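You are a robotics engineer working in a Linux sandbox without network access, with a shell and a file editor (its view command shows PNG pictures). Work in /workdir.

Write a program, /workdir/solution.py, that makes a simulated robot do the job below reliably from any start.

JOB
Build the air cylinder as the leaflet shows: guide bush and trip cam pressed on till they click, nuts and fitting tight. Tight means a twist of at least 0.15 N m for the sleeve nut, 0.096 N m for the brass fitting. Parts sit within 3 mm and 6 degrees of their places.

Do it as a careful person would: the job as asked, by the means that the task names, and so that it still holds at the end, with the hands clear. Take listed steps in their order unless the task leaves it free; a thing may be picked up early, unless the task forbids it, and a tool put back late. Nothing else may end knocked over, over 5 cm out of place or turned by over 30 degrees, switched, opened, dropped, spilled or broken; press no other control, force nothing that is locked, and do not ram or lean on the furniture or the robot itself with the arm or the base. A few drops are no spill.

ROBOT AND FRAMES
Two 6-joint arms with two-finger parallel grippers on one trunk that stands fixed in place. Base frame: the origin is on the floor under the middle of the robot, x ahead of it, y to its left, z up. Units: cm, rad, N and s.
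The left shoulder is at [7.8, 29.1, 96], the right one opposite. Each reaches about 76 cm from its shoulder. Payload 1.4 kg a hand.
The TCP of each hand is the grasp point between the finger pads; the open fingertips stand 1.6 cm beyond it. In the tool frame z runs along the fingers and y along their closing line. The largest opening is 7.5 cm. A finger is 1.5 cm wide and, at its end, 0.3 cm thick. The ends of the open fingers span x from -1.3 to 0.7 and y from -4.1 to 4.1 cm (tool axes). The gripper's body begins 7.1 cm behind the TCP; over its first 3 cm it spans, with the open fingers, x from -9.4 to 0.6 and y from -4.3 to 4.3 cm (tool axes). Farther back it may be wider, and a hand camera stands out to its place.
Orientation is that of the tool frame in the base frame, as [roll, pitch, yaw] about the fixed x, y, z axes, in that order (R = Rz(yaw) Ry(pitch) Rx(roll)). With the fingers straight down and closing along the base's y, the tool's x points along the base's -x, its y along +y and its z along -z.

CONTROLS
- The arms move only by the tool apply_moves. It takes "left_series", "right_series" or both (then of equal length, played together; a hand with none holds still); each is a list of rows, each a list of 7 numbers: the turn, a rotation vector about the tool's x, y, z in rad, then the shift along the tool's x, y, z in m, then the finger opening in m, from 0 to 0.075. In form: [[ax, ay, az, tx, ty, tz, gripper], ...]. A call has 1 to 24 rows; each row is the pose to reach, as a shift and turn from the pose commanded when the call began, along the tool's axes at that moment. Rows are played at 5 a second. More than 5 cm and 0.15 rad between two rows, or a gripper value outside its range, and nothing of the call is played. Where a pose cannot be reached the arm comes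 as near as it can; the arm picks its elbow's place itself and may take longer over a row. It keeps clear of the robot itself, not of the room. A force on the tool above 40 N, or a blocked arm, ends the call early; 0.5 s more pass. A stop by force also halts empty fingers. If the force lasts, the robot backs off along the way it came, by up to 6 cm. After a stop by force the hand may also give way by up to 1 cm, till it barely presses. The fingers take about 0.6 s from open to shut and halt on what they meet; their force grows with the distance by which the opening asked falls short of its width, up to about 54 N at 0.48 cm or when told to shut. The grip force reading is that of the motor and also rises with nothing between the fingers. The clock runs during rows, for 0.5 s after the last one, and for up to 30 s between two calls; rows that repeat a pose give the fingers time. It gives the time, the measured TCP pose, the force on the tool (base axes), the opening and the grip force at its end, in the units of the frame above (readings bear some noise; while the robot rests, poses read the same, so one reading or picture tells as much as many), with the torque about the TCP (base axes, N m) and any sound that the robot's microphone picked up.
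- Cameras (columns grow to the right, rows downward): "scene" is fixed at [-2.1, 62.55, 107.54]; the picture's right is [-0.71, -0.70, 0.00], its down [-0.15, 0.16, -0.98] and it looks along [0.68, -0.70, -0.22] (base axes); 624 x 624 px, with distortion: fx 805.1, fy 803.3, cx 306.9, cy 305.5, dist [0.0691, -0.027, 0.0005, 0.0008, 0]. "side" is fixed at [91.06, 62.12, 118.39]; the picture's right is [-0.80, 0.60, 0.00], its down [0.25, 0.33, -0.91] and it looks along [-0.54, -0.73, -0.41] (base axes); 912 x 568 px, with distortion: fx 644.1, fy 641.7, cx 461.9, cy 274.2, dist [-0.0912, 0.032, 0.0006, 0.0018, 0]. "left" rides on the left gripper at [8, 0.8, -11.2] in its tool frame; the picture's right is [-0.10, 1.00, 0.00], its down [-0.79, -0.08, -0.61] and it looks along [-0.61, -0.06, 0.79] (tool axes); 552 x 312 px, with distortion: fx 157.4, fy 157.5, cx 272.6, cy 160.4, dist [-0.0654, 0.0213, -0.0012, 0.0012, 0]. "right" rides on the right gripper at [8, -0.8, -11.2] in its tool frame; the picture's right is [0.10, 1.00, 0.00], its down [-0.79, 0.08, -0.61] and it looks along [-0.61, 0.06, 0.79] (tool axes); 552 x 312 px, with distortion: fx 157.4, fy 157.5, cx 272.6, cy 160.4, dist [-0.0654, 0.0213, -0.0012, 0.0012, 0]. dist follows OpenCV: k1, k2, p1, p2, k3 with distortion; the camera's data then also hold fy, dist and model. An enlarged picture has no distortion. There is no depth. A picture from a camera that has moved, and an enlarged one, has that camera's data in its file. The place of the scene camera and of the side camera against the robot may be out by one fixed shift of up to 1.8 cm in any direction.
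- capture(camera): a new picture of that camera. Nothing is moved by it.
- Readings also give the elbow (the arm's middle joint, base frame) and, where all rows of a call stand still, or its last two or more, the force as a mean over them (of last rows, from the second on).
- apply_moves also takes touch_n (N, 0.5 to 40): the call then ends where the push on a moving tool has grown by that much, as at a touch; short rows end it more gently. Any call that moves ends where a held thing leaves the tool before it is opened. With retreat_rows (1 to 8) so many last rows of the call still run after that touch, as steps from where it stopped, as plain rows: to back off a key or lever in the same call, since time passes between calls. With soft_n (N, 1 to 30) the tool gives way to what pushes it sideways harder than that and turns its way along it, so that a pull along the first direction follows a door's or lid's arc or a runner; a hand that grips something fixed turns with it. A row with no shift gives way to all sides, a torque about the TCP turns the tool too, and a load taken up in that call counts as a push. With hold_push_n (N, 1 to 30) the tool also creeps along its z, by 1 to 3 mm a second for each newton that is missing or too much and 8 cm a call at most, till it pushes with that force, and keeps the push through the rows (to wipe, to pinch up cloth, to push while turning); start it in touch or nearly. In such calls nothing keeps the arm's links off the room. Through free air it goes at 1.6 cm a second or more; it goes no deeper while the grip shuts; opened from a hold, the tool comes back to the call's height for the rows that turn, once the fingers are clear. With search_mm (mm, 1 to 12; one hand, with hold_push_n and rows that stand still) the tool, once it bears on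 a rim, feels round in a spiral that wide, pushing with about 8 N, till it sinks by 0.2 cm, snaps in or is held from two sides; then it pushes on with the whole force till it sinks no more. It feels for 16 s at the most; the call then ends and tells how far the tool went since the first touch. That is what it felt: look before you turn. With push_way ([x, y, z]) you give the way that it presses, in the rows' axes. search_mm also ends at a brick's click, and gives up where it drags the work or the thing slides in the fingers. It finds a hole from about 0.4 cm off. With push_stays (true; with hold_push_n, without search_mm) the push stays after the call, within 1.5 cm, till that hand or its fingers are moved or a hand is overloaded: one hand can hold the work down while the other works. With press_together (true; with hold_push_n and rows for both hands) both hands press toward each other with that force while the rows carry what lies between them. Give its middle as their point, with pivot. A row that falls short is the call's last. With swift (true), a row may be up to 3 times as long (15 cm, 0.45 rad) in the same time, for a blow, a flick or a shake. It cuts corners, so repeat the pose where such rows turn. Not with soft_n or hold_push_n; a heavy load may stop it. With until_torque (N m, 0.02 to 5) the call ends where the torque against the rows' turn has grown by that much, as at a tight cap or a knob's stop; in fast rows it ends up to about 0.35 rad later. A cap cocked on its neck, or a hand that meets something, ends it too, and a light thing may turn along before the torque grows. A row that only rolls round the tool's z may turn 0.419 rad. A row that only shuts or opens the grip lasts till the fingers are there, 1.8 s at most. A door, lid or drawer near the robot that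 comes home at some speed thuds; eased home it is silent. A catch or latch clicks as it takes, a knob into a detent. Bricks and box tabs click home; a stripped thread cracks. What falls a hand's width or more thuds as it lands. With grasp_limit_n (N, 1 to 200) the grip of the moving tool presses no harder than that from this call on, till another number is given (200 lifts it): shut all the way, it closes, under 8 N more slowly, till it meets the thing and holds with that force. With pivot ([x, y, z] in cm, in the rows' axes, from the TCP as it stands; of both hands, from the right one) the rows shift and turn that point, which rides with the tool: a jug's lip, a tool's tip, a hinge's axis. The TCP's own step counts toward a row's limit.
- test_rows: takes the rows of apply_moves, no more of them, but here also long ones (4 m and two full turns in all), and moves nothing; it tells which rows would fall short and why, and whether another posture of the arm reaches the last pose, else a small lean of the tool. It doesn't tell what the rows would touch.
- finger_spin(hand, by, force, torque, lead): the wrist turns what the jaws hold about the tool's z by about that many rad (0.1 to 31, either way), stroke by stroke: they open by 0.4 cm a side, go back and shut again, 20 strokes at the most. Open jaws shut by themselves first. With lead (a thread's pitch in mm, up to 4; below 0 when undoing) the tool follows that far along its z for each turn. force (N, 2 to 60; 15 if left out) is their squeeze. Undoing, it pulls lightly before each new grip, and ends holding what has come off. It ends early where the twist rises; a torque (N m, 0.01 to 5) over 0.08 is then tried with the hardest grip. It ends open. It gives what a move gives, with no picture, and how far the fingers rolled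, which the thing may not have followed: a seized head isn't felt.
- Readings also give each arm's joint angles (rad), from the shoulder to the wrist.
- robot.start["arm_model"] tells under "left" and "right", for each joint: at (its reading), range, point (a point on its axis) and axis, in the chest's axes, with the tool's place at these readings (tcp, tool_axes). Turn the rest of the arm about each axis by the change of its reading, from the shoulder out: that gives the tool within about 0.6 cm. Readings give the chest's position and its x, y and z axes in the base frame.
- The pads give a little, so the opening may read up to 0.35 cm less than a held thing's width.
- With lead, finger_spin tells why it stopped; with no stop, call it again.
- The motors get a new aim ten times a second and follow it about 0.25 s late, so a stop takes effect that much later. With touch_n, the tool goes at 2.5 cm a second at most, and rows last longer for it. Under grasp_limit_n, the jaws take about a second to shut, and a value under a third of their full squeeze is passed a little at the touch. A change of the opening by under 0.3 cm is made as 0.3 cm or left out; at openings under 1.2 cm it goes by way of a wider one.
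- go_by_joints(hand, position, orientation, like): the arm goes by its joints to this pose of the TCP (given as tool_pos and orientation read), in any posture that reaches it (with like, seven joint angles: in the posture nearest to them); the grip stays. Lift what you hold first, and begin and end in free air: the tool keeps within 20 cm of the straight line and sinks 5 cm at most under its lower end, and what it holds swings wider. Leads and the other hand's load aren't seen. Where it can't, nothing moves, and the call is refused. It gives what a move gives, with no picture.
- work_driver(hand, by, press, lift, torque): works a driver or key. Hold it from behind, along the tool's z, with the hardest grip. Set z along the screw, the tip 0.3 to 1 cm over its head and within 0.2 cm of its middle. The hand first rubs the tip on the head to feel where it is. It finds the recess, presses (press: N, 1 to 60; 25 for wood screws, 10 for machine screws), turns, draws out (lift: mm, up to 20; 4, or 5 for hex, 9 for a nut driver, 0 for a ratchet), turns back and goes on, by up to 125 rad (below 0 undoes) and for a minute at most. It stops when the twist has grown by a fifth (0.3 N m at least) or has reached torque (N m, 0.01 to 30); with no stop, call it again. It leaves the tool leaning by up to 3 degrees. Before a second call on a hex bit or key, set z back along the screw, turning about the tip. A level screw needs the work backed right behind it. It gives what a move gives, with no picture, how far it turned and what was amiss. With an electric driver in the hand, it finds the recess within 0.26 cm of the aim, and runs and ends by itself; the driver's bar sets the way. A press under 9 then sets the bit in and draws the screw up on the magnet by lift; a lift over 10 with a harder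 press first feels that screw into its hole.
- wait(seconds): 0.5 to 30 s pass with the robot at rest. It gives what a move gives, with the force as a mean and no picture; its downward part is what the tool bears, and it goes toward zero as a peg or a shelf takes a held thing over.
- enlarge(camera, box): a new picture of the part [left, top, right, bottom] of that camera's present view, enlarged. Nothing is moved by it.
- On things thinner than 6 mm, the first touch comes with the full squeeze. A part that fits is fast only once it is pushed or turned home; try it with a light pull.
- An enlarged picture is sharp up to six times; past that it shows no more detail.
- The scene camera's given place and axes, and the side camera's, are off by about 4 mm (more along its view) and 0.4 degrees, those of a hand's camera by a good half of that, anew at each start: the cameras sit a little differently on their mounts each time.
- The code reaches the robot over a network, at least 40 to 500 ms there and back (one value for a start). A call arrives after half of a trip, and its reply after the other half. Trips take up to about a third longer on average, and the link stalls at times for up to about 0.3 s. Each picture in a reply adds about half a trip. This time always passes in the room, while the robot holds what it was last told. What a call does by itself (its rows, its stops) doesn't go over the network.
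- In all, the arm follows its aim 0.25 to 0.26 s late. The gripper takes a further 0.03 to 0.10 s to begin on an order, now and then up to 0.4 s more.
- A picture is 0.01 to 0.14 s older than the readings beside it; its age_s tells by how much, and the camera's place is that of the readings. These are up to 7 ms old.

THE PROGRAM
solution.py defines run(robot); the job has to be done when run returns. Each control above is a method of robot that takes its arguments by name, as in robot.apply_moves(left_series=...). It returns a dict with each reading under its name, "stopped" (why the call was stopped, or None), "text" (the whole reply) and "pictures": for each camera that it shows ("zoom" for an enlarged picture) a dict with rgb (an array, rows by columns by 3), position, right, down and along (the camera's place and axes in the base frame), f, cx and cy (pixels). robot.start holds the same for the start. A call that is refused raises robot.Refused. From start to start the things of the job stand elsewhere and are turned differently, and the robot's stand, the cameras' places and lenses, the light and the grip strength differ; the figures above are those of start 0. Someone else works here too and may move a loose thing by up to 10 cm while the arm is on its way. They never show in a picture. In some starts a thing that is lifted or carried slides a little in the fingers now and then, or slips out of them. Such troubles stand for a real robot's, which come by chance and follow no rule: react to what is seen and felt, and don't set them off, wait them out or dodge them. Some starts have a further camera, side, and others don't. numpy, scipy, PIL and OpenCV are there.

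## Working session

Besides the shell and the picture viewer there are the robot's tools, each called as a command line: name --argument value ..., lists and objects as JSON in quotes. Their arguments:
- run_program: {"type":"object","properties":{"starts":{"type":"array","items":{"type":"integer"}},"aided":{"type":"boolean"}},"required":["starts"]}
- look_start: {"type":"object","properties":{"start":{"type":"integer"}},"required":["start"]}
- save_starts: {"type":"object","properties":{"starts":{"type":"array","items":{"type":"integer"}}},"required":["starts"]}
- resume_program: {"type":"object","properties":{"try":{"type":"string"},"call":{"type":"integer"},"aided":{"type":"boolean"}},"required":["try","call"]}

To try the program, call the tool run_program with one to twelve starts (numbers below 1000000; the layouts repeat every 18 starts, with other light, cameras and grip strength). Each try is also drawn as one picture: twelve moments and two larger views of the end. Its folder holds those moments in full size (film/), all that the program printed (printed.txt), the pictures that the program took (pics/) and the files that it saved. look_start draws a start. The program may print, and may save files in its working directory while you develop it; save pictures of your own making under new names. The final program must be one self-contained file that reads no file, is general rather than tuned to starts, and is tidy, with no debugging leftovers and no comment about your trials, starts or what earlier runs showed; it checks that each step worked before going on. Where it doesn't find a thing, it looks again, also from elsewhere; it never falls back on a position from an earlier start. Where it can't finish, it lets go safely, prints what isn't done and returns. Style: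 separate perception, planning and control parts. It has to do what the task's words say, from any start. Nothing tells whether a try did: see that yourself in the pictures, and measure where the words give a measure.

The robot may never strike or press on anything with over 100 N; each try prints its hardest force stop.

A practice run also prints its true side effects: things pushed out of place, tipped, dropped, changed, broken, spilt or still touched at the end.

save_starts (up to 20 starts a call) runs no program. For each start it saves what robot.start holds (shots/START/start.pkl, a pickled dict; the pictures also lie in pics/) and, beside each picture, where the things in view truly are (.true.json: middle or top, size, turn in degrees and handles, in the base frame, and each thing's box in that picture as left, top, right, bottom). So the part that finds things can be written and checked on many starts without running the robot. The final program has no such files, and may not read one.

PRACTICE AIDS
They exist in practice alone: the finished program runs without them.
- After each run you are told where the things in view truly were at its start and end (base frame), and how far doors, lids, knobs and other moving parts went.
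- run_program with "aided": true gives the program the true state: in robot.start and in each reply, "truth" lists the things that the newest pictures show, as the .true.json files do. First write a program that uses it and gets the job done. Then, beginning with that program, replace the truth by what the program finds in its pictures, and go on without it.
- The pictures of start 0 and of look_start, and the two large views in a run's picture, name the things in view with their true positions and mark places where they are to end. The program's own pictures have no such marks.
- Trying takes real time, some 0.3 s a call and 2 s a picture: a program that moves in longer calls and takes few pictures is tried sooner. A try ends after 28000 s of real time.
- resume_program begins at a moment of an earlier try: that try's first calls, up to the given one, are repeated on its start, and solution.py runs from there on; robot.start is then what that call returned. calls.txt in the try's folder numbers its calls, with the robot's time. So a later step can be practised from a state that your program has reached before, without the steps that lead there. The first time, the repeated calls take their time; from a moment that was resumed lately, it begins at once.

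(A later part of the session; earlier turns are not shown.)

```bash
cd /workdir && cat src/00_head.py src/10_geometry.py src/20_kit.py src/25_parts.py
```

```text
"""Builds the tie-rod air cylinder of the leaflet.

Lengths are in cm and angles in rad. Unless a name says otherwise, poses are 4 x 4 matrices in
the kit frame: its origin is on the mat under the cylinder's axis, z points up, and the air
port lies toward -y.
"""
import collections
import contextlib
import copy
import functools
import itertools

import cv2
import numpy as np
from scipy.ndimage import gaussian_filter1d
from scipy.sparse.csgraph import dijkstra
from scipy.spatial import ConvexHull
from scipy.spatial.transform import Rotation


# =============================================================================================
# Geometry
# =============================================================================================

X_AXIS, Y_AXIS, Z_AXIS = np.eye(3)
FLIP = np.diag([1.0, -1, -1, 1])


def norm(v):
    return float(np.sqrt(np.dot(v, v)))


def unit(v):
    v = np.asarray(v, float)
    return v / (np.linalg.norm(v, axis=-1, keepdims=True) + 1e-12)


def cross_matrix(v):
    return np.array([[0, -v[2], v[1]], [v[2], 0, -v[0]], [-v[1], v[0], 0]])


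def cross(a, b):
    return cross_matrix(a) @ b


def rotation(vector):
    """Rotation matrix of a rotation vector."""
    return cv2.Rodrigues(np.asarray(vector, float))[0]


def rotation_vector(matrix):
    return Rotation.from_matrix(matrix).as_rotvec()


def angle_between(a, b):
    return float(np.arctan2(norm(cross(a, b)), np.dot(a, b)))


def swing(a, b):
    """The least rotation that takes direction a to direction b."""
    axis = cross(a, b)
    if norm(axis) < 1e-9:
        axis = cross(a, X_AXIS if abs(a[0]) < 0.9 else Y_AXIS)
    return rotation(unit(axis) * angle_between(a, b))


def heading(azimuth):
    return np.array([np.cos(azimuth), np.sin(azimuth), 0.0])


def frame(position=(0, 0, 0), axes=None):
    pose = np.eye(4)
    pose[:3, 3] = position
    if axes is not None:
        pose[:3, :3] = axes
    return pose


def inverse(pose):
    return frame(-pose[:3, :3].T @ pose[:3, 3], pose[:3, :3].T)


def transform(pose, points):
    return np.asarray(points, float) @ pose[:3, :3].T + pose[:3, 3]


def shifted(pose, shift):
    return frame(pose[:3, 3] + shift, pose[:3, :3])


def turned(pose, matrix, about):
    return frame(about + matrix @ (pose[:3, 3] - about), matrix @ pose[:3, :3])


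def moved(pose, motion):
    """A pose after a shift (motion[:3]) and a turn about its own origin (motion[3:])."""
    return frame(pose[:3, 3] + motion[:3], rotation(motion[3:]) @ pose[:3, :3])


def difference(pose, origin):
    """The motion that takes origin to pose."""
    return np.r_[pose[:3, 3] - origin[:3, 3], rotation_vector(pose[:3, :3] @ origin[:3, :3].T)]


def line_of_poses(start, goal, step, turn_step):
    """Poses from start (left out) to goal, at most step and turn_step apart."""
    motion = difference(goal, start)
    count = max(1, int(np.ceil(max(norm(motion[:3]) / step, norm(motion[3:]) / turn_step))))
    return [moved(start, motion * i / count) for i in range(1, count + 1)]


def circle_points(radius, count):
    angles = (np.arange(count) + 0.5) * 2 * np.pi / count
    return radius * np.stack([np.cos(angles), np.sin(angles), np.zeros(count)], 1)


def grid(xs, ys, zs=(0,)):
    return np.array(list(itertools.product(xs, ys, zs)), float)


def cloud(points):
    """Points as columns of four numbers, for fast tests against planes."""
    return np.c_[points, np.ones(len(points))].T.astype(np.float32)


def placed(pose, clouds):
    return [(pose.astype(np.float32) @ centres, radius) for centres, radius in clouds]


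class Hull:
    """A convex solid."""

    def __init__(self, corners):
        hull = ConvexHull(corners)
        self.corners = hull.points[hull.vertices]
        self.triangles = hull.points[hull.simplices]
        planes = hull.equations[np.unique(hull.equations.round(4) + 0.0, axis=0, return_index=True)[1]]
        self.normals, self.offsets = planes[:, :3], planes[:, 3]
        self.centre = (self.corners.min(0) + self.corners.max(0)) / 2
        self.radius = float(np.linalg.norm(self.corners - self.centre, axis=1).max())

    def distance(self, points):
        """Signed distance of points: exact over the faces, a little short round the edges."""
        return (points @ self.normals.T + self.offsets).max(-1)

    def hides(self, points, eye, slack):
        """Which points the solid, shrunk by slack, hides from the eye."""
        at_eye = self.normals @ eye + self.offsets + slack
        nearness = -(self.normals / np.where(np.abs(at_eye) < 1e-9, 1e-9, at_eye)[:, None]) @ (points - eye).T
        return nearness[at_eye > 0].min(0, initial=np.inf) > nearness[at_eye <= 0].max(0, initial=1.0)


class Shape:
    """A rigid body made of convex solids, with the edges that a camera sees on it."""

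    def __init__(self):
        self.hulls, self.rims, self.walls, self.lines = [], [], [], []
        self.balls = np.zeros((0, 4))

    def add_hull(self, corners):
        hull = Hull(np.array(corners, float))
        self.hulls.append(hull)
        self.balls = np.vstack([self.balls, [*hull.centre, hull.radius]])
        return self

    def add_box(self, xs, ys, zs, edges=True, bevel=0.0):
        """A box; bevel cuts its top edges."""
        def square(z, inset):
            (x0, x1), (y0, y1) = (xs[0] + inset, xs[1] - inset), (ys[0] + inset, ys[1] - inset)
            return [(x0, y0, z), (x1, y0, z), (x1, y1, z), (x0, y1, z)]
        levels = [square(zs[0], 0), square(zs[1] - bevel, 0)] + ([square(zs[1], bevel)] if bevel else [])
        self.add_hull(sum(levels, []))
        if edges:
            self.lines += [(level[i], level[i - 1]) for level in levels for i in range(4)]
            self.lines += list(zip(levels[0], levels[1]))
        return self

    def add_round(self, profile, at=(0, 0), edges=True, sides=16):
        """A convex solid of revolution about z, from (radius, height) pairs going upward."""
        self.add_hull(np.vstack([circle_points(r, sides) + [*at, z] for r, z in profile]))
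        if edges:
            self.add_rims(profile, at)
            self.walls += [(*at, *low, *high) for low, high in zip(profile, profile[1:])
                           if high[1] - low[1] > 0.25]
        return self

    def add_limb(self, start, end, radius):
        """A rod with blunt ends."""
        ball = radius * unit([way for way in itertools.product((-1, 0, 1), repeat=3) if np.count_nonzero(way) % 2])
        return self.add_hull(np.vstack([start + 1.1 * ball, end + 1.1 * ball]))

    def add_rims(self, rims, at=(0, 0)):
        self.rims += [(*at, r, z) for r, z in rims]
        return self

    def edge_points(self, eye, spacing):
        """Points and tangents along the edges and along the outline seen from the eye."""
        points, tangents = [np.zeros((0, 3))], [np.zeros((0, 3))]
        for x, y, r, z in self.rims:
            ring = circle_points(1.0, max(12, int(2 * np.pi * r / spacing)))
            points.append(ring * r + [x, y, z])
            tangents.append(ring[:, [1, 0, 2]] * [-1, 1, 0])
        lines = list(self.lines)
        for x, y, r0, z0, r1, z1 in self.walls:
            way = eye - [x, y, z0]
            cosine = (r0 + (r1 - r0) / (z1 - z0) * way[2]) / (np.hypot(way[0], way[1]) + 1e-9)
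            if abs(cosine) < 1:
                for side in (-1, 1):
                    out = heading(np.arctan2(way[1], way[0]) + side * np.arccos(cosine))
                    lines.append((out * r0 + [x, y, z0], out * r1 + [x, y, z1]))
        for a, b in lines:
            a, way = np.asarray(a, float), np.subtract(b, a, dtype=float)
            count = max(2, int(norm(way) / spacing))
            points.append(a + way * ((np.arange(count) + 0.5) / count)[:, None])
            tangents.append(np.tile(unit(way), (count, 1)))
        return np.vstack(points), np.vstack(tangents)

    def skin(self, spacing):
        """Points spread over the surface, with those that stand out farthest among them."""
        points = []
        for a, b, c in np.vstack([hull.triangles for hull in self.hulls]):
            count = int(2 * max(norm(b - a), norm(c - a)) / spacing) + 1
            u, v = np.triu_indices(count + 1)
            points.append(a + np.outer(u, b - a) / count + np.outer(count - v, c - a) / count)
        points = np.vstack(points)
        points = points[np.argsort(-np.linalg.norm(points - points.mean(0), axis=1))]
        return points[np.unique(np.floor(points / spacing + 0.31), axis=0, return_index=True)[1]]

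    def distance(self, points):
        return np.min([hull.distance(points) for hull in self.hulls], 0)

    def hulls_between(self, eye, centre, radius):
        """The solids that may stand between the eye and a ball."""
        ways, line = self.balls[:, :3] - eye, centre - eye
        gaps = ways - np.clip(ways @ line / (line @ line + 1e-9), 0, 1)[:, None] * line
        return [self.hulls[i] for i in np.flatnonzero((gaps * gaps).sum(1) < (self.balls[:, 3] + radius) ** 2)]


def hidden_by(bodies, points, eye, slack=0.012):
    """Which points any of the bodies, given as (shape, pose) and shrunk by slack, hides from the eye."""
    hidden = np.zeros(len(points), bool)
    if not len(points):
        return hidden
    low, high = points.min(0), points.max(0)
    centre, radius = (low + high) / 2, norm(high - low) / 2 + abs(slack)
    for shape, pose in bodies:
        axes, origin = pose[:3, :3], pose[:3, 3]
        own_eye = (eye - origin) @ axes
        hulls = shape.hulls_between(own_eye, (centre - origin) @ axes, radius)
        if hulls:
            own = (points - origin) @ axes
            rays = unit(own - own_eye)
            for hull in hulls:
                way = hull.centre - own_eye
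                near = np.flatnonzero((way @ way - (rays @ way) ** 2 < (hull.radius + abs(slack)) ** 2) & ~hidden)
                if len(near):
                    hidden[near] = hull.hides(own[near], own_eye, slack)
    return hidden

# =============================================================================================
# The kit: dimensions of the mat, the fixture and the parts
# =============================================================================================

MAT_X, MAT_Y, TABLE_Z, TABLE_FRONT = (-20.0, 13.0), (-28.0, 28.0), -0.8, -23.8
WASHER_PEGS, PEG_TOP = [(-12.5, y) for y in (7.8, 2.6, -2.6, -7.8)], 0.9
BUSH_HOLDER, FITTING_HOLDER = (-13.5, 22.5), (1.5, -15.0)
PRINTED_CIRCLES = ([(7, 22.5, 2.145), (5, 15, 1.475), (-2.5, 22.5, 2.47), (*BUSH_HOLDER, 1.42),
                    (-14, 15, 1.872), (*FITTING_HOLDER, 1.365), (1.5, -22, 1.475)]
                   + [(x, y, 1.365) for x in (-6.5, -13.5) for y in (-15, -22)]
                   + [(x, y, 1.075) for x, y in WASHER_PEGS])
PRINTED_SQUARE, PRINT_Z, PRINT_WIDTH = (-5.0, 15.0, 3.172), 0.02, 0.11
TIE_RODS = [(x, y) for x in (2.2, -2.2) for y in (2.2, -2.2)]
PLATE, TIE_ROD_TOP, BLOCK_TOP, RECESS_FLOOR = (4.7, 9.1, 1.42), 14.7, 3.8, 3.2
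PORT, PORT_TOP = (0.0, -6.4), 3.14


def printed_pattern():
    pattern = Shape()
    pattern.rims = [(x, y, r, PRINT_Z) for x, y, r in PRINTED_CIRCLES]
    x, y, half = PRINTED_SQUARE
    corners = [(x + a * half, y + b * half, PRINT_Z) for a, b in ((-1, -1), (1, -1), (1, 1), (-1, 1))]
    pattern.lines = [(corners[i], corners[i - 1]) for i in range(4)]
    return pattern


def fixture_shape():
    """The base with its tie rods, and the pegs and holders that stand on the mat."""
    shape = Shape().add_box((-4.7, 4.7), (-9.1, 9.1), (0, 1.42), edges=False)
    shape.add_box((-2.9, 2.9), (-2.9, 2.9), (1.42, BLOCK_TOP), bevel=0.1).add_rims([(2.39, BLOCK_TOP)])
    shape.add_box((-1.4, 1.4), (-7.8, -2.9), (1.42, PORT_TOP)).add_rims([(0.56, PORT_TOP)], PORT)
    for at in TIE_RODS:
        shape.add_round([(0.29, BLOCK_TOP), (0.29, TIE_ROD_TOP - 0.14), (0.17, TIE_ROD_TOP)], at, sides=10)
    for x, y in itertools.product((-1, 1), repeat=2):
        shape.add_box(sorted((3.4 * x, 5.7 * x)), sorted((7.9 * y, 10.1 * y)), (0, 1.0), edges=False)
    for at in WASHER_PEGS:
        shape.add_round([(0.56, 0), (0.56, PEG_TOP)], at, sides=10)
        shape.add_round([(0.29, PEG_TOP), (0.29, 1.55)], at, edges=False, sides=6)
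    shape.add_round([(1.15, 0), (1.15, 1.0)], BUSH_HOLDER)
    shape.add_round([(1.05, 0), (1.05, 0.75)], FITTING_HOLDER)
    return shape


def tray_shape():
    """The tray with its heap of cloths; the origin is at the middle of the wall that faces the mat."""
    tray = Shape().add_box((-22.6, 22.6), (0, 30), (TABLE_Z, 5.2), edges=False)
    tray.add_hull([(x, y, 5.2) for x in (-22, 22) for y in (2.5, 29)] + [(x, y, 15) for x in (-18, 18) for y in (10, 25)])
    tray.lines = [((-20, y, 5.2), (20, y, 5.2)) for y in (0, 30)] + [((x, 3, 5.2), (x, 27, 5.2)) for x in (-22.6, 22.6)]
    return tray


def leaflet_shape():
    """The leaflet on its stand; the origin is at the middle of its lower edge."""
    corners = [(0, -21, -0.5), (0, 21, -0.5), (14.5, 21, 25.7), (14.5, -21, 25.7)]
    leaflet = Shape().add_hull(corners + [(x, y, TABLE_Z) for x in (0, 17) for y in (-21, 21)])
    leaflet.lines = [(corners[i], corners[i - 1]) for i in range(4)]
    return leaflet


PATTERN, FIXTURE, TRAY, LEAFLET = printed_pattern(), fixture_shape(), tray_shape(), leaflet_shape()
MAT = Shape().add_box(MAT_X, MAT_Y, (TABLE_Z, 0))
TABLE = Shape().add_box((TABLE_FRONT, 45), (-65, 68), (-4, TABLE_Z), edges=False)
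SHIRTS = Shape().add_box((-22, 15), (-61, -30), (TABLE_Z, 3.6), edges=False)
TRUNK = Shape().add_box((-7, 16.3), (-43, 43), (79.4, 85.7)).add_box((-6, 5), (-5, 5), (85.7, 170), edges=False)


GREY = np.array([0.38, 0.19, 0.42])


class Kind:
    """One sort of part, as it sits in the cylinder: z points up and the origin is at half its height.

    tint holds the ranges of its colour, as tint_of gives it. solids are profiles of (radius, height
    over the foot), and rims are further circles to be seen on it. band (low, high, width) is where
    it is gripped, with a force of squeeze. rests are the tilts from upright at which it lies still
    on a flat top. A reversible part fits either way up.
    """

    SPINS = np.radians(np.arange(0, 360, 15))

    def __init__(self, name, tint, solids, rims, band, rests, squeeze, reversible=False, plate=None, slender=False,
                 clarity=0.55, leans=np.arange(-180, 180, 10)):
        self.name, self.tint, self.rests = name, np.array(tint, np.float32), rests
        self.squeeze, self.reversible, self.round, self.clarity = squeeze, reversible, plate is None, clarity
        self.grey = bool(((self.tint[:, 0] < GREY) & (GREY < self.tint[:, 1] + 0.1)).all())
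        self.height = solids[-1][-1][1]
        half = self.height / 2
        self.band, self.width = (band[0] - half, band[1] - half), band[2]
        self.knob = plate and (plate - half, half, 2 * solids[0][0][0])
        self.leans = np.radians(leans)
        self.spins = self.SPINS if self.round else self.SPINS[::6]
        self.shape = Shape().add_rims([(r, z - half) for r, z in rims])
        for profile in solids:
            self.shape.add_round([(r, z - half) for r, z in profile])
        if plate:
            self.shape.add_box((-self.width / 2, self.width / 2), (-self.width / 2, self.width / 2),
                               (-half, plate - half), bevel=0.1)
            for at in TIE_RODS:
                self.shape.add_rims([(0.41, plate - half), (0.35, -half)], at)
        self.corners = np.vstack([hull.corners for hull in self.shape.hulls])
        self.radius = float(np.linalg.norm(self.corners, axis=1).max())
        self.clouds = [(cloud(self.shape.skin(0.35)), 0.0)]
        self.heart, self.bulk = np.zeros(3), self.shape
        if slender:
            self.heart, self.bulk = Z_AXIS * (0.6 - half), Shape()
            for profile in solids[:2]:
                self.bulk.add_round([(r, z - 0.6) for r, z in profile])
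        probes = np.random.default_rng(0).uniform(-1, 1, (6000, 3)) * (np.abs(self.corners).max(0) + 1.2)
        depth = self.bulk.distance(probes)
        self.core = probes[depth < -0.1][:60] + self.heart
        self.shell = probes[(depth > 0.5) & (depth < 1.1)][:60] + self.heart

    def standing(self, x, y, foot):
        return frame((x, y, foot + self.height / 2))


UPRIGHT, FLAT, INVERTED = 0.0, np.pi / 2, np.pi
ANY, BRASS = (-9, 9), ((0.15, 0.75), (-9, -0.3), (-9, 9))
RING = Kind("buffer ring", ((0.74, 1.4), (-1.6, -0.3), ANY), [[(1.5, 0), (1.6, 0.1), (1.6, 0.9), (1.5, 1.0)]],
            [(0.75, 1.0), (0.75, 0)], (0.1, 0.9, 3.2), (UPRIGHT,), 5, reversible=True,
            leans=np.arange(-90, 90, 2.5))
BARREL = Kind("barrel", ((0.08, 0.33), (0.11, 0.28), (-0.45, 0.45)), [[(2.2, 0), (2.2, 8.4)]],
              [(1.97, 8.4), (1.97, 0)], (0.1, 8.3, 4.4), (UPRIGHT, FLAT), 15, reversible=True, clarity=0.41)
PISTON = Kind("piston", ((0.08, 0.44), (0.11, 0.26), ANY),
              [[(1.85, 0), (1.85, 0.3), (1.85, 0.9), (1.85, 1.2)], [(0.825, 1.2), (0.825, 1.7)],
               [(0.58, 1.7), (0.58, 12.22), (0.4, 12.4)]], [], (4.0, 12.2, 1.16), (UPRIGHT, FLAT + 0.115), 30,
              slender=True)
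SPRING = Kind("spring", ((0.6, 9), (-0.15, 0.3), ANY), [[(1.2, 0), (1.2, 5.9)]], [], (0.1, 5.8, 2.4),
              (UPRIGHT, FLAT), 10, reversible=True, clarity=0.48)
CAP = Kind("front cap", ((-0.5, 0.1), (0.45, 1.0), ANY), [[(1.3, 2.0), (1.3, 3.2)]], [(0.93, 3.2), (0.83, 0)],
           (0, 1.9, 5.8), (UPRIGHT, FLAT), 25, plate=2.0)
BUSH = Kind("guide bush", BRASS, [[(0.78, 0), (0.78, 1.0)], [(1.15, 1.0), (1.15, 1.9)]], [(0.65, 1.9), (0.65, 0)],
            (1.0, 1.9, 2.3), (UPRIGHT, FLAT, INVERTED), 20)
WASHER = Kind("washer", ((0.3, 0.45), (0.12, 0.24), (0.4, 9)), [[(0.8, 0), (0.8, 0.4)]], [(0.36, 0.4), (0.36, 0)],
              (0, 0.4, 1.6), (UPRIGHT,), 15, reversible=True)
NUT = Kind("sleeve nut", ((0.13, 0.46), (0.05, 0.28), (-9, -0.3)), [[(0.7, 0), (0.7, 1.8)], [(1.1, 1.8), (1.1, 3.0)]],
           [(0.43, 0), (0.33, 3.0)], (1.8, 3.0, 2.2), (UPRIGHT, FLAT, INVERTED), 20)
CAM = Kind("trip cam", ((0.44, 0.66), (-9, -0.55), (-0.3, 9)), [[(1.2, 0), (1.2, 1.6), (0.7, 2.4)]], [(0.75, 0)],
           (0, 1.6, 2.4), (UPRIGHT, FLAT), 20)
FITTING = Kind("brass fitting", BRASS, [[(0.45, 0), (0.45, 0.7)], [(0.9, 0.7), (0.9, 2.3)], [(0.75, 2.3), (0.75, 3.0)],
                                        [(0.7, 3.0), (0.7, 3.3)]], [], (0.7, 2.3, 1.8), (UPRIGHT, FLAT, INVERTED), 20)
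```

```bash
cd /workdir && cat src/27_hand.py src/28_job.py src/30_vision.py src/35_fitting.py
```

```text
# The hand in its tool frame. A finger's section is (z, back x, front x, inner y, outer y), with y
# counted outward from the pad.
FINGER_SECTIONS = [(1.6, -0.6, 0.49, 0.0, 0.29), (0.0, -2.03, 0.5, 0.01, 0.57), (-1.12, -3.04, 0.5, 0.09, 0.77),
                   (-2.3, -4.09, 0.5, 0.15, 1.26), (-3.7, -5.9, 0.55, 0.22, 2.0), (-4.9, -9.3, 0.6, 0.28, 2.65),
                   (-6.7, -9.3, 0.6, 0.3, 2.7)]
FINGERTIP, FULL_OPENING = 1.6, 7.5


def finger_shape(side):
    """A finger, with the edges that make its outline for the hand's own camera."""
    finger = Shape()
    levels = [[(back, side * inner, z), (front, side * outer, z), (front, side * inner, z), (back, side * outer, z)]
              for z, back, front, inner, outer in FINGER_SECTIONS]
    for low, high in zip(levels, levels[1:]):
        finger.add_hull(low + high)
    finger.lines = [(low[i], high[i]) for low, high in zip(levels[:3], levels[1:]) for i in (0, 1)]
    finger.lines += [(levels[0][2], levels[0][0]), (levels[0][2], levels[0][1])]
    return finger


def palm_shape():
    palm = Shape().add_box((-9.4, 0.6), (-4.3, 4.3), (-8.4, -6.2), edges=False)
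    palm.add_box((-9.3, -7.0), (-1.5, 1.5), (-10.8, -8.4), edges=False)
    return palm.add_round([(2.9, -19.2), (2.9, -8.4)], (-4.4, 0), edges=False, sides=10)


def camera_arm_shape(offset):
    """The hand's camera on its stalk, offset along the closing line."""
    stalk = Shape().add_box((-1.5, 7.5), sorted((-0.5 * offset, 1.7 * offset)), (-12.9, -11.7), edges=False)
    return stalk.add_hull([(x, offset + y, z) for y in (-1.3, 1.3)
                           for x, z in ((8.1, -13.8), (10.3, -12.2), (9.1, -10.4), (7.0, -11.9))])


FINGERS, PALM = {side: finger_shape(side) for side in (-1, 1)}, palm_shape()


def finger_bodies(pose, opening):
    return [(finger, pose @ frame((0, side * opening / 2, 0))) for side, finger in FINGERS.items()]


class Place:
    """Where a part belongs in the cylinder.

    foot is the height of its lower end there. On its way down that end first meets something at the
    height mouth (a part of the kind guide, or the fixture), and below caught it can no longer miss.
    Let go from up to drop higher, it comes to rest travel above its place; from there it is screwed
    to a twist (N m) or else pressed till it clicks. slack is how far off it may be seen: sideways,
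    in height and in tilt.
    """

    def __init__(self, kind, at, foot, mouth, guide=None, caught=None, drop=0.0, travel=0.0, twist=None,
                 slack=(0.25, 0.2, 0.1)):
        self.kind, self.mouth, self.guide = kind, mouth, guide
        self.drop, self.travel, self.twist = drop, travel, twist
        self.pose, self.rest = kind.standing(*at, foot), kind.standing(*at, foot + travel)
        self.depth = mouth - foot - travel
        self.caught = self.depth - (min(0.35, self.depth / 2) if caught is None else mouth - caught)
        self.slack = np.array(slack)

    def misfit(self, pose):
        """How far a pose is from those in which the part rests or sits here, in units of the slack."""
        shift = pose[:3, 3] - self.pose[:3, 3]
        tilt = np.arccos(np.clip(abs(pose[2, 2]) if self.kind.reversible else pose[2, 2], -1, 1))
        return max(np.array([norm(shift[:2]), max(shift[2] - self.travel, -shift[2]), tilt]) / self.slack)


AXIS, CAP_TOP, PISTON_TOP, PITCH = (0.0, 0.0), 13.2, 16.6, 0.1
PLACES = [Place(RING, AXIS, RECESS_FLOOR, BLOCK_TOP, drop=3.6),
          Place(BARREL, AXIS, RECESS_FLOOR, BLOCK_TOP, drop=2.9, slack=(0.3, 0.25, 0.06)),
          Place(PISTON, AXIS, 4.2, 11.6, guide=BARREL, slack=(0.45, 0.3, 0.07)),
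          Place(SPRING, AXIS, 5.6, PISTON_TOP, guide=PISTON, drop=3.6, slack=(0.9, 0.8, 0.4)),
          Place(CAP, AXIS, 11.2, PISTON_TOP, caught=TIE_ROD_TOP - 0.4, drop=0.3, slack=(0.25, 0.25, 0.06)),
          Place(BUSH, AXIS, 13.42, PISTON_TOP, guide=PISTON, travel=0.1, slack=(0.25, 0.3, 0.12)),
          *[Place(WASHER, at, CAP_TOP, TIE_ROD_TOP, drop=0.6, slack=(0.25, 0.25, 0.2)) for at in TIE_RODS],
          *[Place(NUT, at, 13.57, TIE_ROD_TOP, travel=0.63, twist=0.15, slack=(0.3, 0.22, 0.14)) for at in TIE_RODS],
          Place(CAM, AXIS, 15.6, PISTON_TOP, guide=BUSH, travel=0.1, slack=(0.3, 0.3, 0.12)),
          Place(FITTING, PORT, 2.5, PORT_TOP, travel=0.3, twist=0.096, slack=(0.3, 0.22, 0.14))]

# =============================================================================================
# Perception: cameras, and the fit of a model's edges to pictures
# =============================================================================================

def camera_pose(picture):
    """The pose in the base frame that the robot gives for a picture's camera."""
    u, _, vt = np.linalg.svd(np.array([picture["right"], picture["down"], picture["along"]], float).T)
    return frame(picture["position"], u @ vt)


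class View:
    """A picture, the pose of its camera, and the robot's bodies that may stand in its way."""

    def __init__(self, camera, picture, pose, blockers=()):
        self.camera, self.pose, self.blockers = camera, pose, list(blockers)
        self.rgb = np.ascontiguousarray(picture["rgb"][..., :3])
        self.focal = np.array([picture["f"], picture.get("fy", picture["f"])], float)
        self.centre = np.array([picture["cx"], picture["cy"]], float) - 0.5
        self.distortion = np.array(picture.get("dist", np.zeros(5)), float)
        self.size = np.array(self.rgb.shape[1::-1])
        self.tone = 16 * np.sqrt(self.rgb.astype(np.float32) + 4)

    @property
    def eye(self):
        return self.pose[:3, 3]

    def project(self, points):
        """Pixels of points; what is behind the camera or far to its side lands outside the picture."""
        local = (np.asarray(points, float) - self.eye) @ self.pose[:3, :3]
        depth = np.maximum(local[..., 2], 1e-3)
        x, y = local[..., 0] / depth, local[..., 1] / depth
        if self.distortion.any():
            k1, k2, p1, p2, k3 = self.distortion
            r2 = np.minimum(x * x + y * y, 1.6 * np.sum((self.size / 2 / self.focal) ** 2))
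            radial = 1 + r2 * (k1 + r2 * (k2 + r2 * k3))
            x, y = np.clip(x, -9, 9), np.clip(y, -9, 9)
            x, y = (x * radial + 2 * p1 * x * y + p2 * (r2 + 2 * x * x),
                    y * radial + 2 * p2 * x * y + p1 * (r2 + 2 * y * y))
        pixels = np.stack([x, y], -1) * self.focal + self.centre
        return np.where(local[..., 2:] > 0.5, np.clip(pixels, -9e3, 9e3), -9e3)

    def rays(self, pixels):
        """Directions in which pixels look."""
        flat = (np.asarray(pixels, float).reshape(-1, 1, 2) - self.centre) / self.focal
        if self.distortion.any():
            flat = cv2.undistortPoints(flat, np.eye(3), self.distortion)
        return unit(np.c_[flat[:, 0], np.ones(len(flat))] @ self.pose[:3, :3].T)

    def shows(self, pixels, border=0):
        return ((pixels >= border) & (pixels <= self.size - 1 - border)).all(-1)

    def scale_at(self, point):
        """Pixels per cm at a point."""
        return self.focal[0] / max(3.0, (point - self.eye) @ self.pose[:3, 2])


def sample(image, pixels):
    """Bilinear samples of an image at a 2-D array of pixels."""
    pixels = np.asarray(pixels, np.float32)
    return cv2.remap(image, pixels[..., 0], pixels[..., 1], cv2.INTER_LINEAR, borderMode=cv2.BORDER_REPLICATE)


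def visible_edges(view, shape, pose, occluders, spacing):
    """Points and tangents of those edges of a body that the view shows."""
    eye = transform(inverse(pose), view.eye)
    local, tangents = shape.edge_points(eye, spacing)
    points = transform(pose, local)
    keep = np.flatnonzero(view.shows(view.project(points), 3))
    keep = keep[~hidden_by([(shape, pose), *occluders], points[keep], view.eye)]
    keep = keep[~hidden_by(view.blockers, points[keep], view.eye, -0.06)]
    return points[keep], tangents[keep] @ pose[:3, :3].T


class Marks:
    """What a picture shows across the expected edges of a model.

    For each model point: the offsets (pixels along the edge's normal) and strengths of the
    clearest steps or white lines near it, and how its own offset changes as the point moves.
    """

    CANDIDATES, STEP = 4, 0.5

    def __init__(self, view, points, tangents, reach, line_width=None, weight=1.0):
        pixels = view.project(points)
        along = unit(view.project(points + 0.01 * tangents) - pixels)
        across = along[:, ::-1] * [-1, 1]
        slopes = [((view.project(points + 0.01 * axis) - pixels) * across).sum(1) / 0.01 for axis in np.eye(3)]
        self.points, self.slopes, self.reach, self.weight = points, np.stack(slopes, 1), reach, weight
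        blur = 0.8 if line_width is None else float(np.clip(0.35 * line_width, 0.8, 3.0))
        offsets = np.arange(-reach - 3 * blur, reach + 3 * blur + 0.01, self.STEP)
        grid = pixels[:, None] + across[:, None] * offsets[None, :, None]
        profiles = sum(sample(view.tone, grid + slide * along[:, None]) for slide in (-1.3, 0, 1.3)) / 3
        if line_width is None:
            slope = gaussian_filter1d(profiles, blur / self.STEP, axis=1, order=1) / self.STEP
            response = np.sqrt((slope ** 2).mean(2))
        else:
            bend = gaussian_filter1d(profiles[..., 0], blur / self.STEP, axis=1, order=2)
            response = -bend * (blur / self.STEP) ** 2
        left, middle, right = response[:, :-2], response[:, 1:-1], response[:, 2:]
        peaks = np.where((middle > left) & (middle >= right) & (np.abs(offsets[1:-1]) <= reach)
                         & view.shows(grid[:, 1:-1], 2), np.maximum(middle, 0), 0)
        places = offsets[1:-1] + self.STEP * 0.5 * (left - right) / np.minimum(left - 2 * middle + right, -1e-6)
        best = np.argsort(-peaks, axis=1)[:, :self.CANDIDATES]
        heights = np.take_along_axis(peaks, best, 1)
        self.offsets = np.clip(np.take_along_axis(places, best, 1), -2 * reach, 2 * reach)
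        self.strengths = heights ** 2 / (heights ** 2 + 3.0 ** 2 + (0.3 * heights[:, :1]) ** 2)

    def jacobian(self, about):
        """Change of the offsets as the points shift and turn about a place."""
        return np.c_[self.slopes, np.cross(self.points - about, self.slopes)]


class Fit:
    """A fitted pose, its covariance, and how many of the expected edge points were found."""

    def __init__(self, pose, covariance, expected, found):
        self.pose, self.covariance, self.expected, self.found = pose, covariance, expected, found
        self.share = found / max(expected, 1)

    def spread_at(self, point):
        """Standard deviation of a point that rides with the pose, in its worst direction."""
        lever = np.c_[np.eye(3), -cross_matrix(point - self.pose[:3, 3])]
        return float(np.sqrt(np.linalg.eigvalsh(lever @ self.covariance @ lever.T)[-1]))


def stiffness(shift, turn, axes=None):
    """Information matrix of a pose known to within these spreads along and about the given axes."""
    axes = np.kron(np.eye(2), np.eye(3) if axes is None else axes)
    return axes @ np.diag(1 / np.r_[np.ones(3) * shift, np.ones(3) * turn] ** 2) @ axes.T


def narrowing(first, last):
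    """Tolerances that close in from first to last."""
    count = max(2, int(np.log(max(first, last) / last) / np.log(1.7)) + 2)
    return tuple(np.geomspace(max(first, last), last, count))


def align(pose, find_marks, tolerances, prior_information, prior=None, sign=1):
    """Moves a pose until the model's edges lie on those of the pictures.

    find_marks(pose, tolerance) gives the Marks for a pose. With sign -1 the pose is that of the
    camera and the model stands still.
    """
    prior = pose if prior is None else prior
    information, expected, found = prior_information, 0, 0.0
    for tolerance in tolerances:
        marks = find_marks(pose, tolerance)
        if not marks:
            break
        jacobian = sign * np.vstack([m.jacobian(pose[:3, 3]) for m in marks])
        offsets, strengths = np.vstack([m.offsets for m in marks]), np.vstack([m.strengths for m in marks])
        reach = np.concatenate([np.full(len(m.points), m.reach) for m in marks])
        trust = np.concatenate([np.full(len(m.points), m.weight) for m in marks])
        pull = prior_information @ difference(prior, pose)
        motion = np.zeros(6)
        for share in (0.6, 0.6, 0.45, 0.45, 0.33, 0.33, 0.25, 0.25):
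            width = np.maximum(share * reach, 0.7)
            match = strengths * np.exp(-0.5 * ((offsets - (jacobian @ motion)[:, None]) / width[:, None]) ** 2)
            total = match.sum(1)
            target = (match * offsets).sum(1) / (total + 1e-9)
            weight = trust * total / (total + 0.25) / (1.0 + width ** 2)
            information = prior_information + jacobian.T @ (jacobian * weight[:, None])
            motion = np.linalg.solve(information, pull + jacobian.T @ (weight * target))
        pose = moved(pose, motion)
        expected, found = float(trust.sum()), float(trust @ match.max(1))
    return Fit(pose, np.linalg.inv(information), expected, found)


def body_marks(view, shape, pose, occluders, tolerance, weight=1.0, line_width=None, pixel_spacing=4):
    """Marks of one body in one view, as a list; tolerance is how far off it may be, in cm."""
    scale = view.scale_at(pose[:3, 3])
    points, tangents = visible_edges(view, shape, pose, occluders, np.clip(pixel_spacing / scale, 0.06, 0.6))
    if len(points) < 4:
        return []
    scale = view.scale_at(np.median(points, 0))
    return [Marks(view, points, tangents, float(np.clip(tolerance * scale, 1.6, 24)),
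                  line_width and line_width * scale, weight)]


def fit_camera(views, pose, prior_information, tolerances, landmarks=(), carried=(), occluders=()):
    """Finds the pose of the camera that took the views.

    landmarks are further bodies of known pose, occluders only hide things, and carried bodies
    (posed in the camera's frame) ride with the camera.
    """
    standing = list(views[0].blockers)

    def set_pose(candidate):
        for view in views:
            view.pose, view.blockers = candidate, standing + [(shape, candidate @ place) for shape, place in carried]

    def find_marks(candidate, tolerance):
        set_pose(candidate)
        fixed, marks = [(FIXTURE, np.eye(4)), *landmarks], []
        for view in views:
            marks += body_marks(view, PATTERN, np.eye(4), [*fixed, *occluders], tolerance, 1.0, PRINT_WIDTH)
            if tolerance > 0.25:
                marks += body_marks(view, MAT, np.eye(4), [*fixed, *occluders], tolerance, 0.5)
            for body in fixed:
                marks += body_marks(view, *body, [b for b in [*fixed, *occluders] if b is not body], tolerance, 0.5)
        return marks

    fit = align(pose, find_marks, tolerances, prior_information, sign=-1)
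    for view in views:
        view.blockers = standing
    return fit


def fit_mount(pictures, openings, mount):
    """Finds the pose of a hand's camera in the tool frame from its pictures of the fingers."""
    def find_marks(candidate, tolerance):
        return [marks for picture, opening in zip(pictures, openings) for finger in finger_bodies(np.eye(4), opening)
                for marks in body_marks(View("hand", picture, candidate), *finger, [], tolerance)]

    fits = [align(moved(mount, np.r_[mount[:3, :3] @ shift, 0, 0, 0]), find_marks, (0.5, 0.35, 0.2, 0.1, 0.05, 0.05),
                  stiffness((0.2, 0.2, 0.35), 0.004, mount[:3, :3]), mount, -1)
            for shift in ((0, 0, 0), (0.3, 0, 0), (-0.3, 0, 0), (0, 0.3, 0), (0, -0.3, 0))]
    return max(fits, key=lambda fit: fit.share)


def mat_likeness(view):
    """A blurred picture of how green each pixel is, from 0 to 1."""
    red, green, blue = np.log(cv2.GaussianBlur(view.rgb.astype(np.float32), (0, 0), 1.0) + 8).transpose(2, 0, 1)
    greenness = np.minimum((green - red) / 0.25, (green - blue) / 0.06)
    return cv2.GaussianBlur(np.clip(greenness - 0.3, 0, 1).astype(np.float32), (0, 0), 1.5)


def find_kit(views):
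    """Roughly where the kit frame's origin is, from views posed in the base frame."""
    xs, ys = np.meshgrid(np.arange(0.0, 100), np.arange(-60.0, 60), indexing="ij")
    around_x, around_y = np.meshgrid(np.arange(-25, 26), np.arange(-33, 34), indexing="ij")
    on_mat = (around_x >= MAT_X[0]) & (around_x <= MAT_X[1]) & (around_y >= MAT_Y[0]) & (around_y <= MAT_Y[1])
    votes = np.where(on_mat, 1, -1.5).astype(np.float32)
    likenesses, best = [mat_likeness(view) for view in views], (-np.inf, None)
    for z in np.arange(62.0, 88):
        pixels = [view.project(np.stack([xs, ys, np.full(xs.shape, z)], -1)) for view in views]
        seen = np.array([sample(likeness, at) * view.shows(at) for view, likeness, at in zip(views, likenesses, pixels)])
        scores = cv2.filter2D(seen.sum(0) ** 1.5, -1, votes, borderType=cv2.BORDER_CONSTANT)
        at = np.unravel_index(scores.argmax(), scores.shape)
        if scores[at] > best[0]:
            best = scores[at], np.array([xs[at], ys[at], z])
    return best[1]


def aim_at_mat(view, span):
    """Turns the view's camera by up to span about each axis so that the mat's outline is matched."""
    xs, ys = np.meshgrid(np.arange(MAT_X[0] - 3.2, MAT_X[1] + 4, 1.6), np.arange(MAT_Y[0] - 3.2, MAT_Y[1] + 4, 1.6))
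    points = np.c_[xs.ravel(), ys.ravel(), np.zeros(xs.size)] + [0.5, 0.5, 0]
    on_mat = MAT.hulls[0].distance(points - [0, 0, 0.4]) < 0
    on_plate = (np.abs(points[:, 0]) < 4.7) & (np.abs(points[:, 1]) < 9.1)
    votes = np.where(on_mat & ~on_plate, 1.0, -1.5)
    points[on_plate, 2] = 1.4
    likeness, best = mat_likeness(view), view.pose
    for step, count in ((span / 5, 5), (span / 15, 2)):
        steps = np.arange(-count, count + 1) * step
        poses, scores = [best @ frame(axes=rotation(turn)) for turn in itertools.product(steps, repeat=3)], []
        for view.pose in poses:
            pixels = view.project(points)
            scores.append((sample(likeness, pixels[None])[0] * view.shows(pixels)) @ votes)
        best = poses[int(np.argmax(scores))]
    return best


# =============================================================================================
# Perception: the parts
# =============================================================================================

def views_of(views, point, radius, occluders):
    """Of each group of views from one place the one that shows a ball best, the sharpest first.

    Their blockers are all the bodies that may hide some of the ball.
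    """
    best = {}
    for view in views:
        scale, pixel = view.scale_at(point), view.project(point)
        margin = min(pixel.min(), (view.size - 1 - pixel).min()) / scale
        merit = scale * np.clip(0.5 + 0.5 * margin / radius, 0, 1) ** 2
        if margin > -0.3 * radius and merit > best.get(tuple(view.eye), (0, None))[0]:
            best[tuple(view.eye)] = merit, copy.copy(view)
    for _, view in best.values():
        view.blockers = [(shape, pose) for shape, pose in [*view.blockers, *occluders]
                         if shape.hulls_between(*transform(inverse(pose), [view.eye, point]), radius + 1)]
    return [view for _, view in sorted(best.values(), key=lambda entry: -entry[0])]


def fill_coils(view, point, radius):
    """Makes a view show the red coils within a ball as one solid, since only that has a steady outline."""
    red, green, blue = np.log(cv2.GaussianBlur(view.rgb.astype(np.float32), (0, 0), 0.7) + 6).transpose(2, 0, 1)
    coils = cv2.morphologyEx(np.uint8((red - green > 0.42) & (blue - green > -0.3) & (red > 3.6)), cv2.MORPH_OPEN,
                             np.ones((2, 2), np.uint8) if view.scale_at(point) > 25 else np.ones((1, 1), np.uint8))
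    pixels = np.argwhere(coils)[:, ::-1]
    pixels = pixels[np.linalg.norm(pixels - view.project(point), axis=1) < 1.15 * radius * view.scale_at(point)]
    solid = np.zeros_like(view.rgb)
    if len(pixels) > 5:
        cv2.fillConvexPoly(solid, cv2.convexHull(pixels.astype(np.int32)), (100, 100, 100), cv2.LINE_AA)
    view.tone = solid.astype(np.float32)


def views_for(kind, views, centre, occluders):
    """The views to fit a part of a kind to, when it is about at a place."""
    views = views_of(views, centre, kind.radius, occluders)
    for view in views if kind is SPRING else ():
        fill_coils(view, centre, kind.radius + 0.8)
    return views


def fit_part(shape, pose, views, tolerances, information, prior=None, pixel_spacing=4):
    """Fits a part's edges to the views. information is that of the prior pose, or else of pose."""
    def find_marks(candidate, tolerance):
        return [marks for view in views
                for marks in body_marks(view, shape, candidate, [], tolerance, pixel_spacing=pixel_spacing)]

    return align(pose, find_marks, tolerances, information, prior)


def refit(kind, pose, views, occluders, shift, turn, axes=None):
    """Finds a part that should be at a pose, to within these spreads along and about the given axes.

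    Gives the Fit and its merit, which is about 1 where the edges are as clear as usual.
    """
    def merit(fit):
        return fit.share / kind.clarity * min(1, fit.expected / 60)

    views, information = views_for(kind, views, pose[:3, 3], occluders), stiffness(shift, turn, axes)
    tolerances = narrowing(min(0.6, 1.5 * np.max(shift) + 0.5 * np.max(turn) * kind.radius), 0.05)
    best = fit_part(kind.shape, pose, views, tolerances, information)
    scatter, random = np.linalg.cholesky(np.linalg.inv(information)), np.random.default_rng(0)
    for _ in range(10):
        if merit(best) > 0.95:
            break
        start = moved(pose, 1.5 * scatter @ random.normal(size=6))
        best = max(best, fit_part(kind.shape, start, views, tolerances, information, pose), key=merit)
    trace_fit(kind, best, views)
    return best, merit(best)


def likeliest(kind, poses, views, occluders, shift, turn):
    """Refits a part to poses, the most probable first, till one is plainly right. Gives a pose and its merit."""
    found = []
    for pose in poses:
        fit, merit = refit(kind, pose, views, occluders, shift, turn)
        if not found or merit > found[-1][1] + 0.08:
            found.append((fit.pose, merit))
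        if merit > 0.88:
            break
    return found[-1]
```

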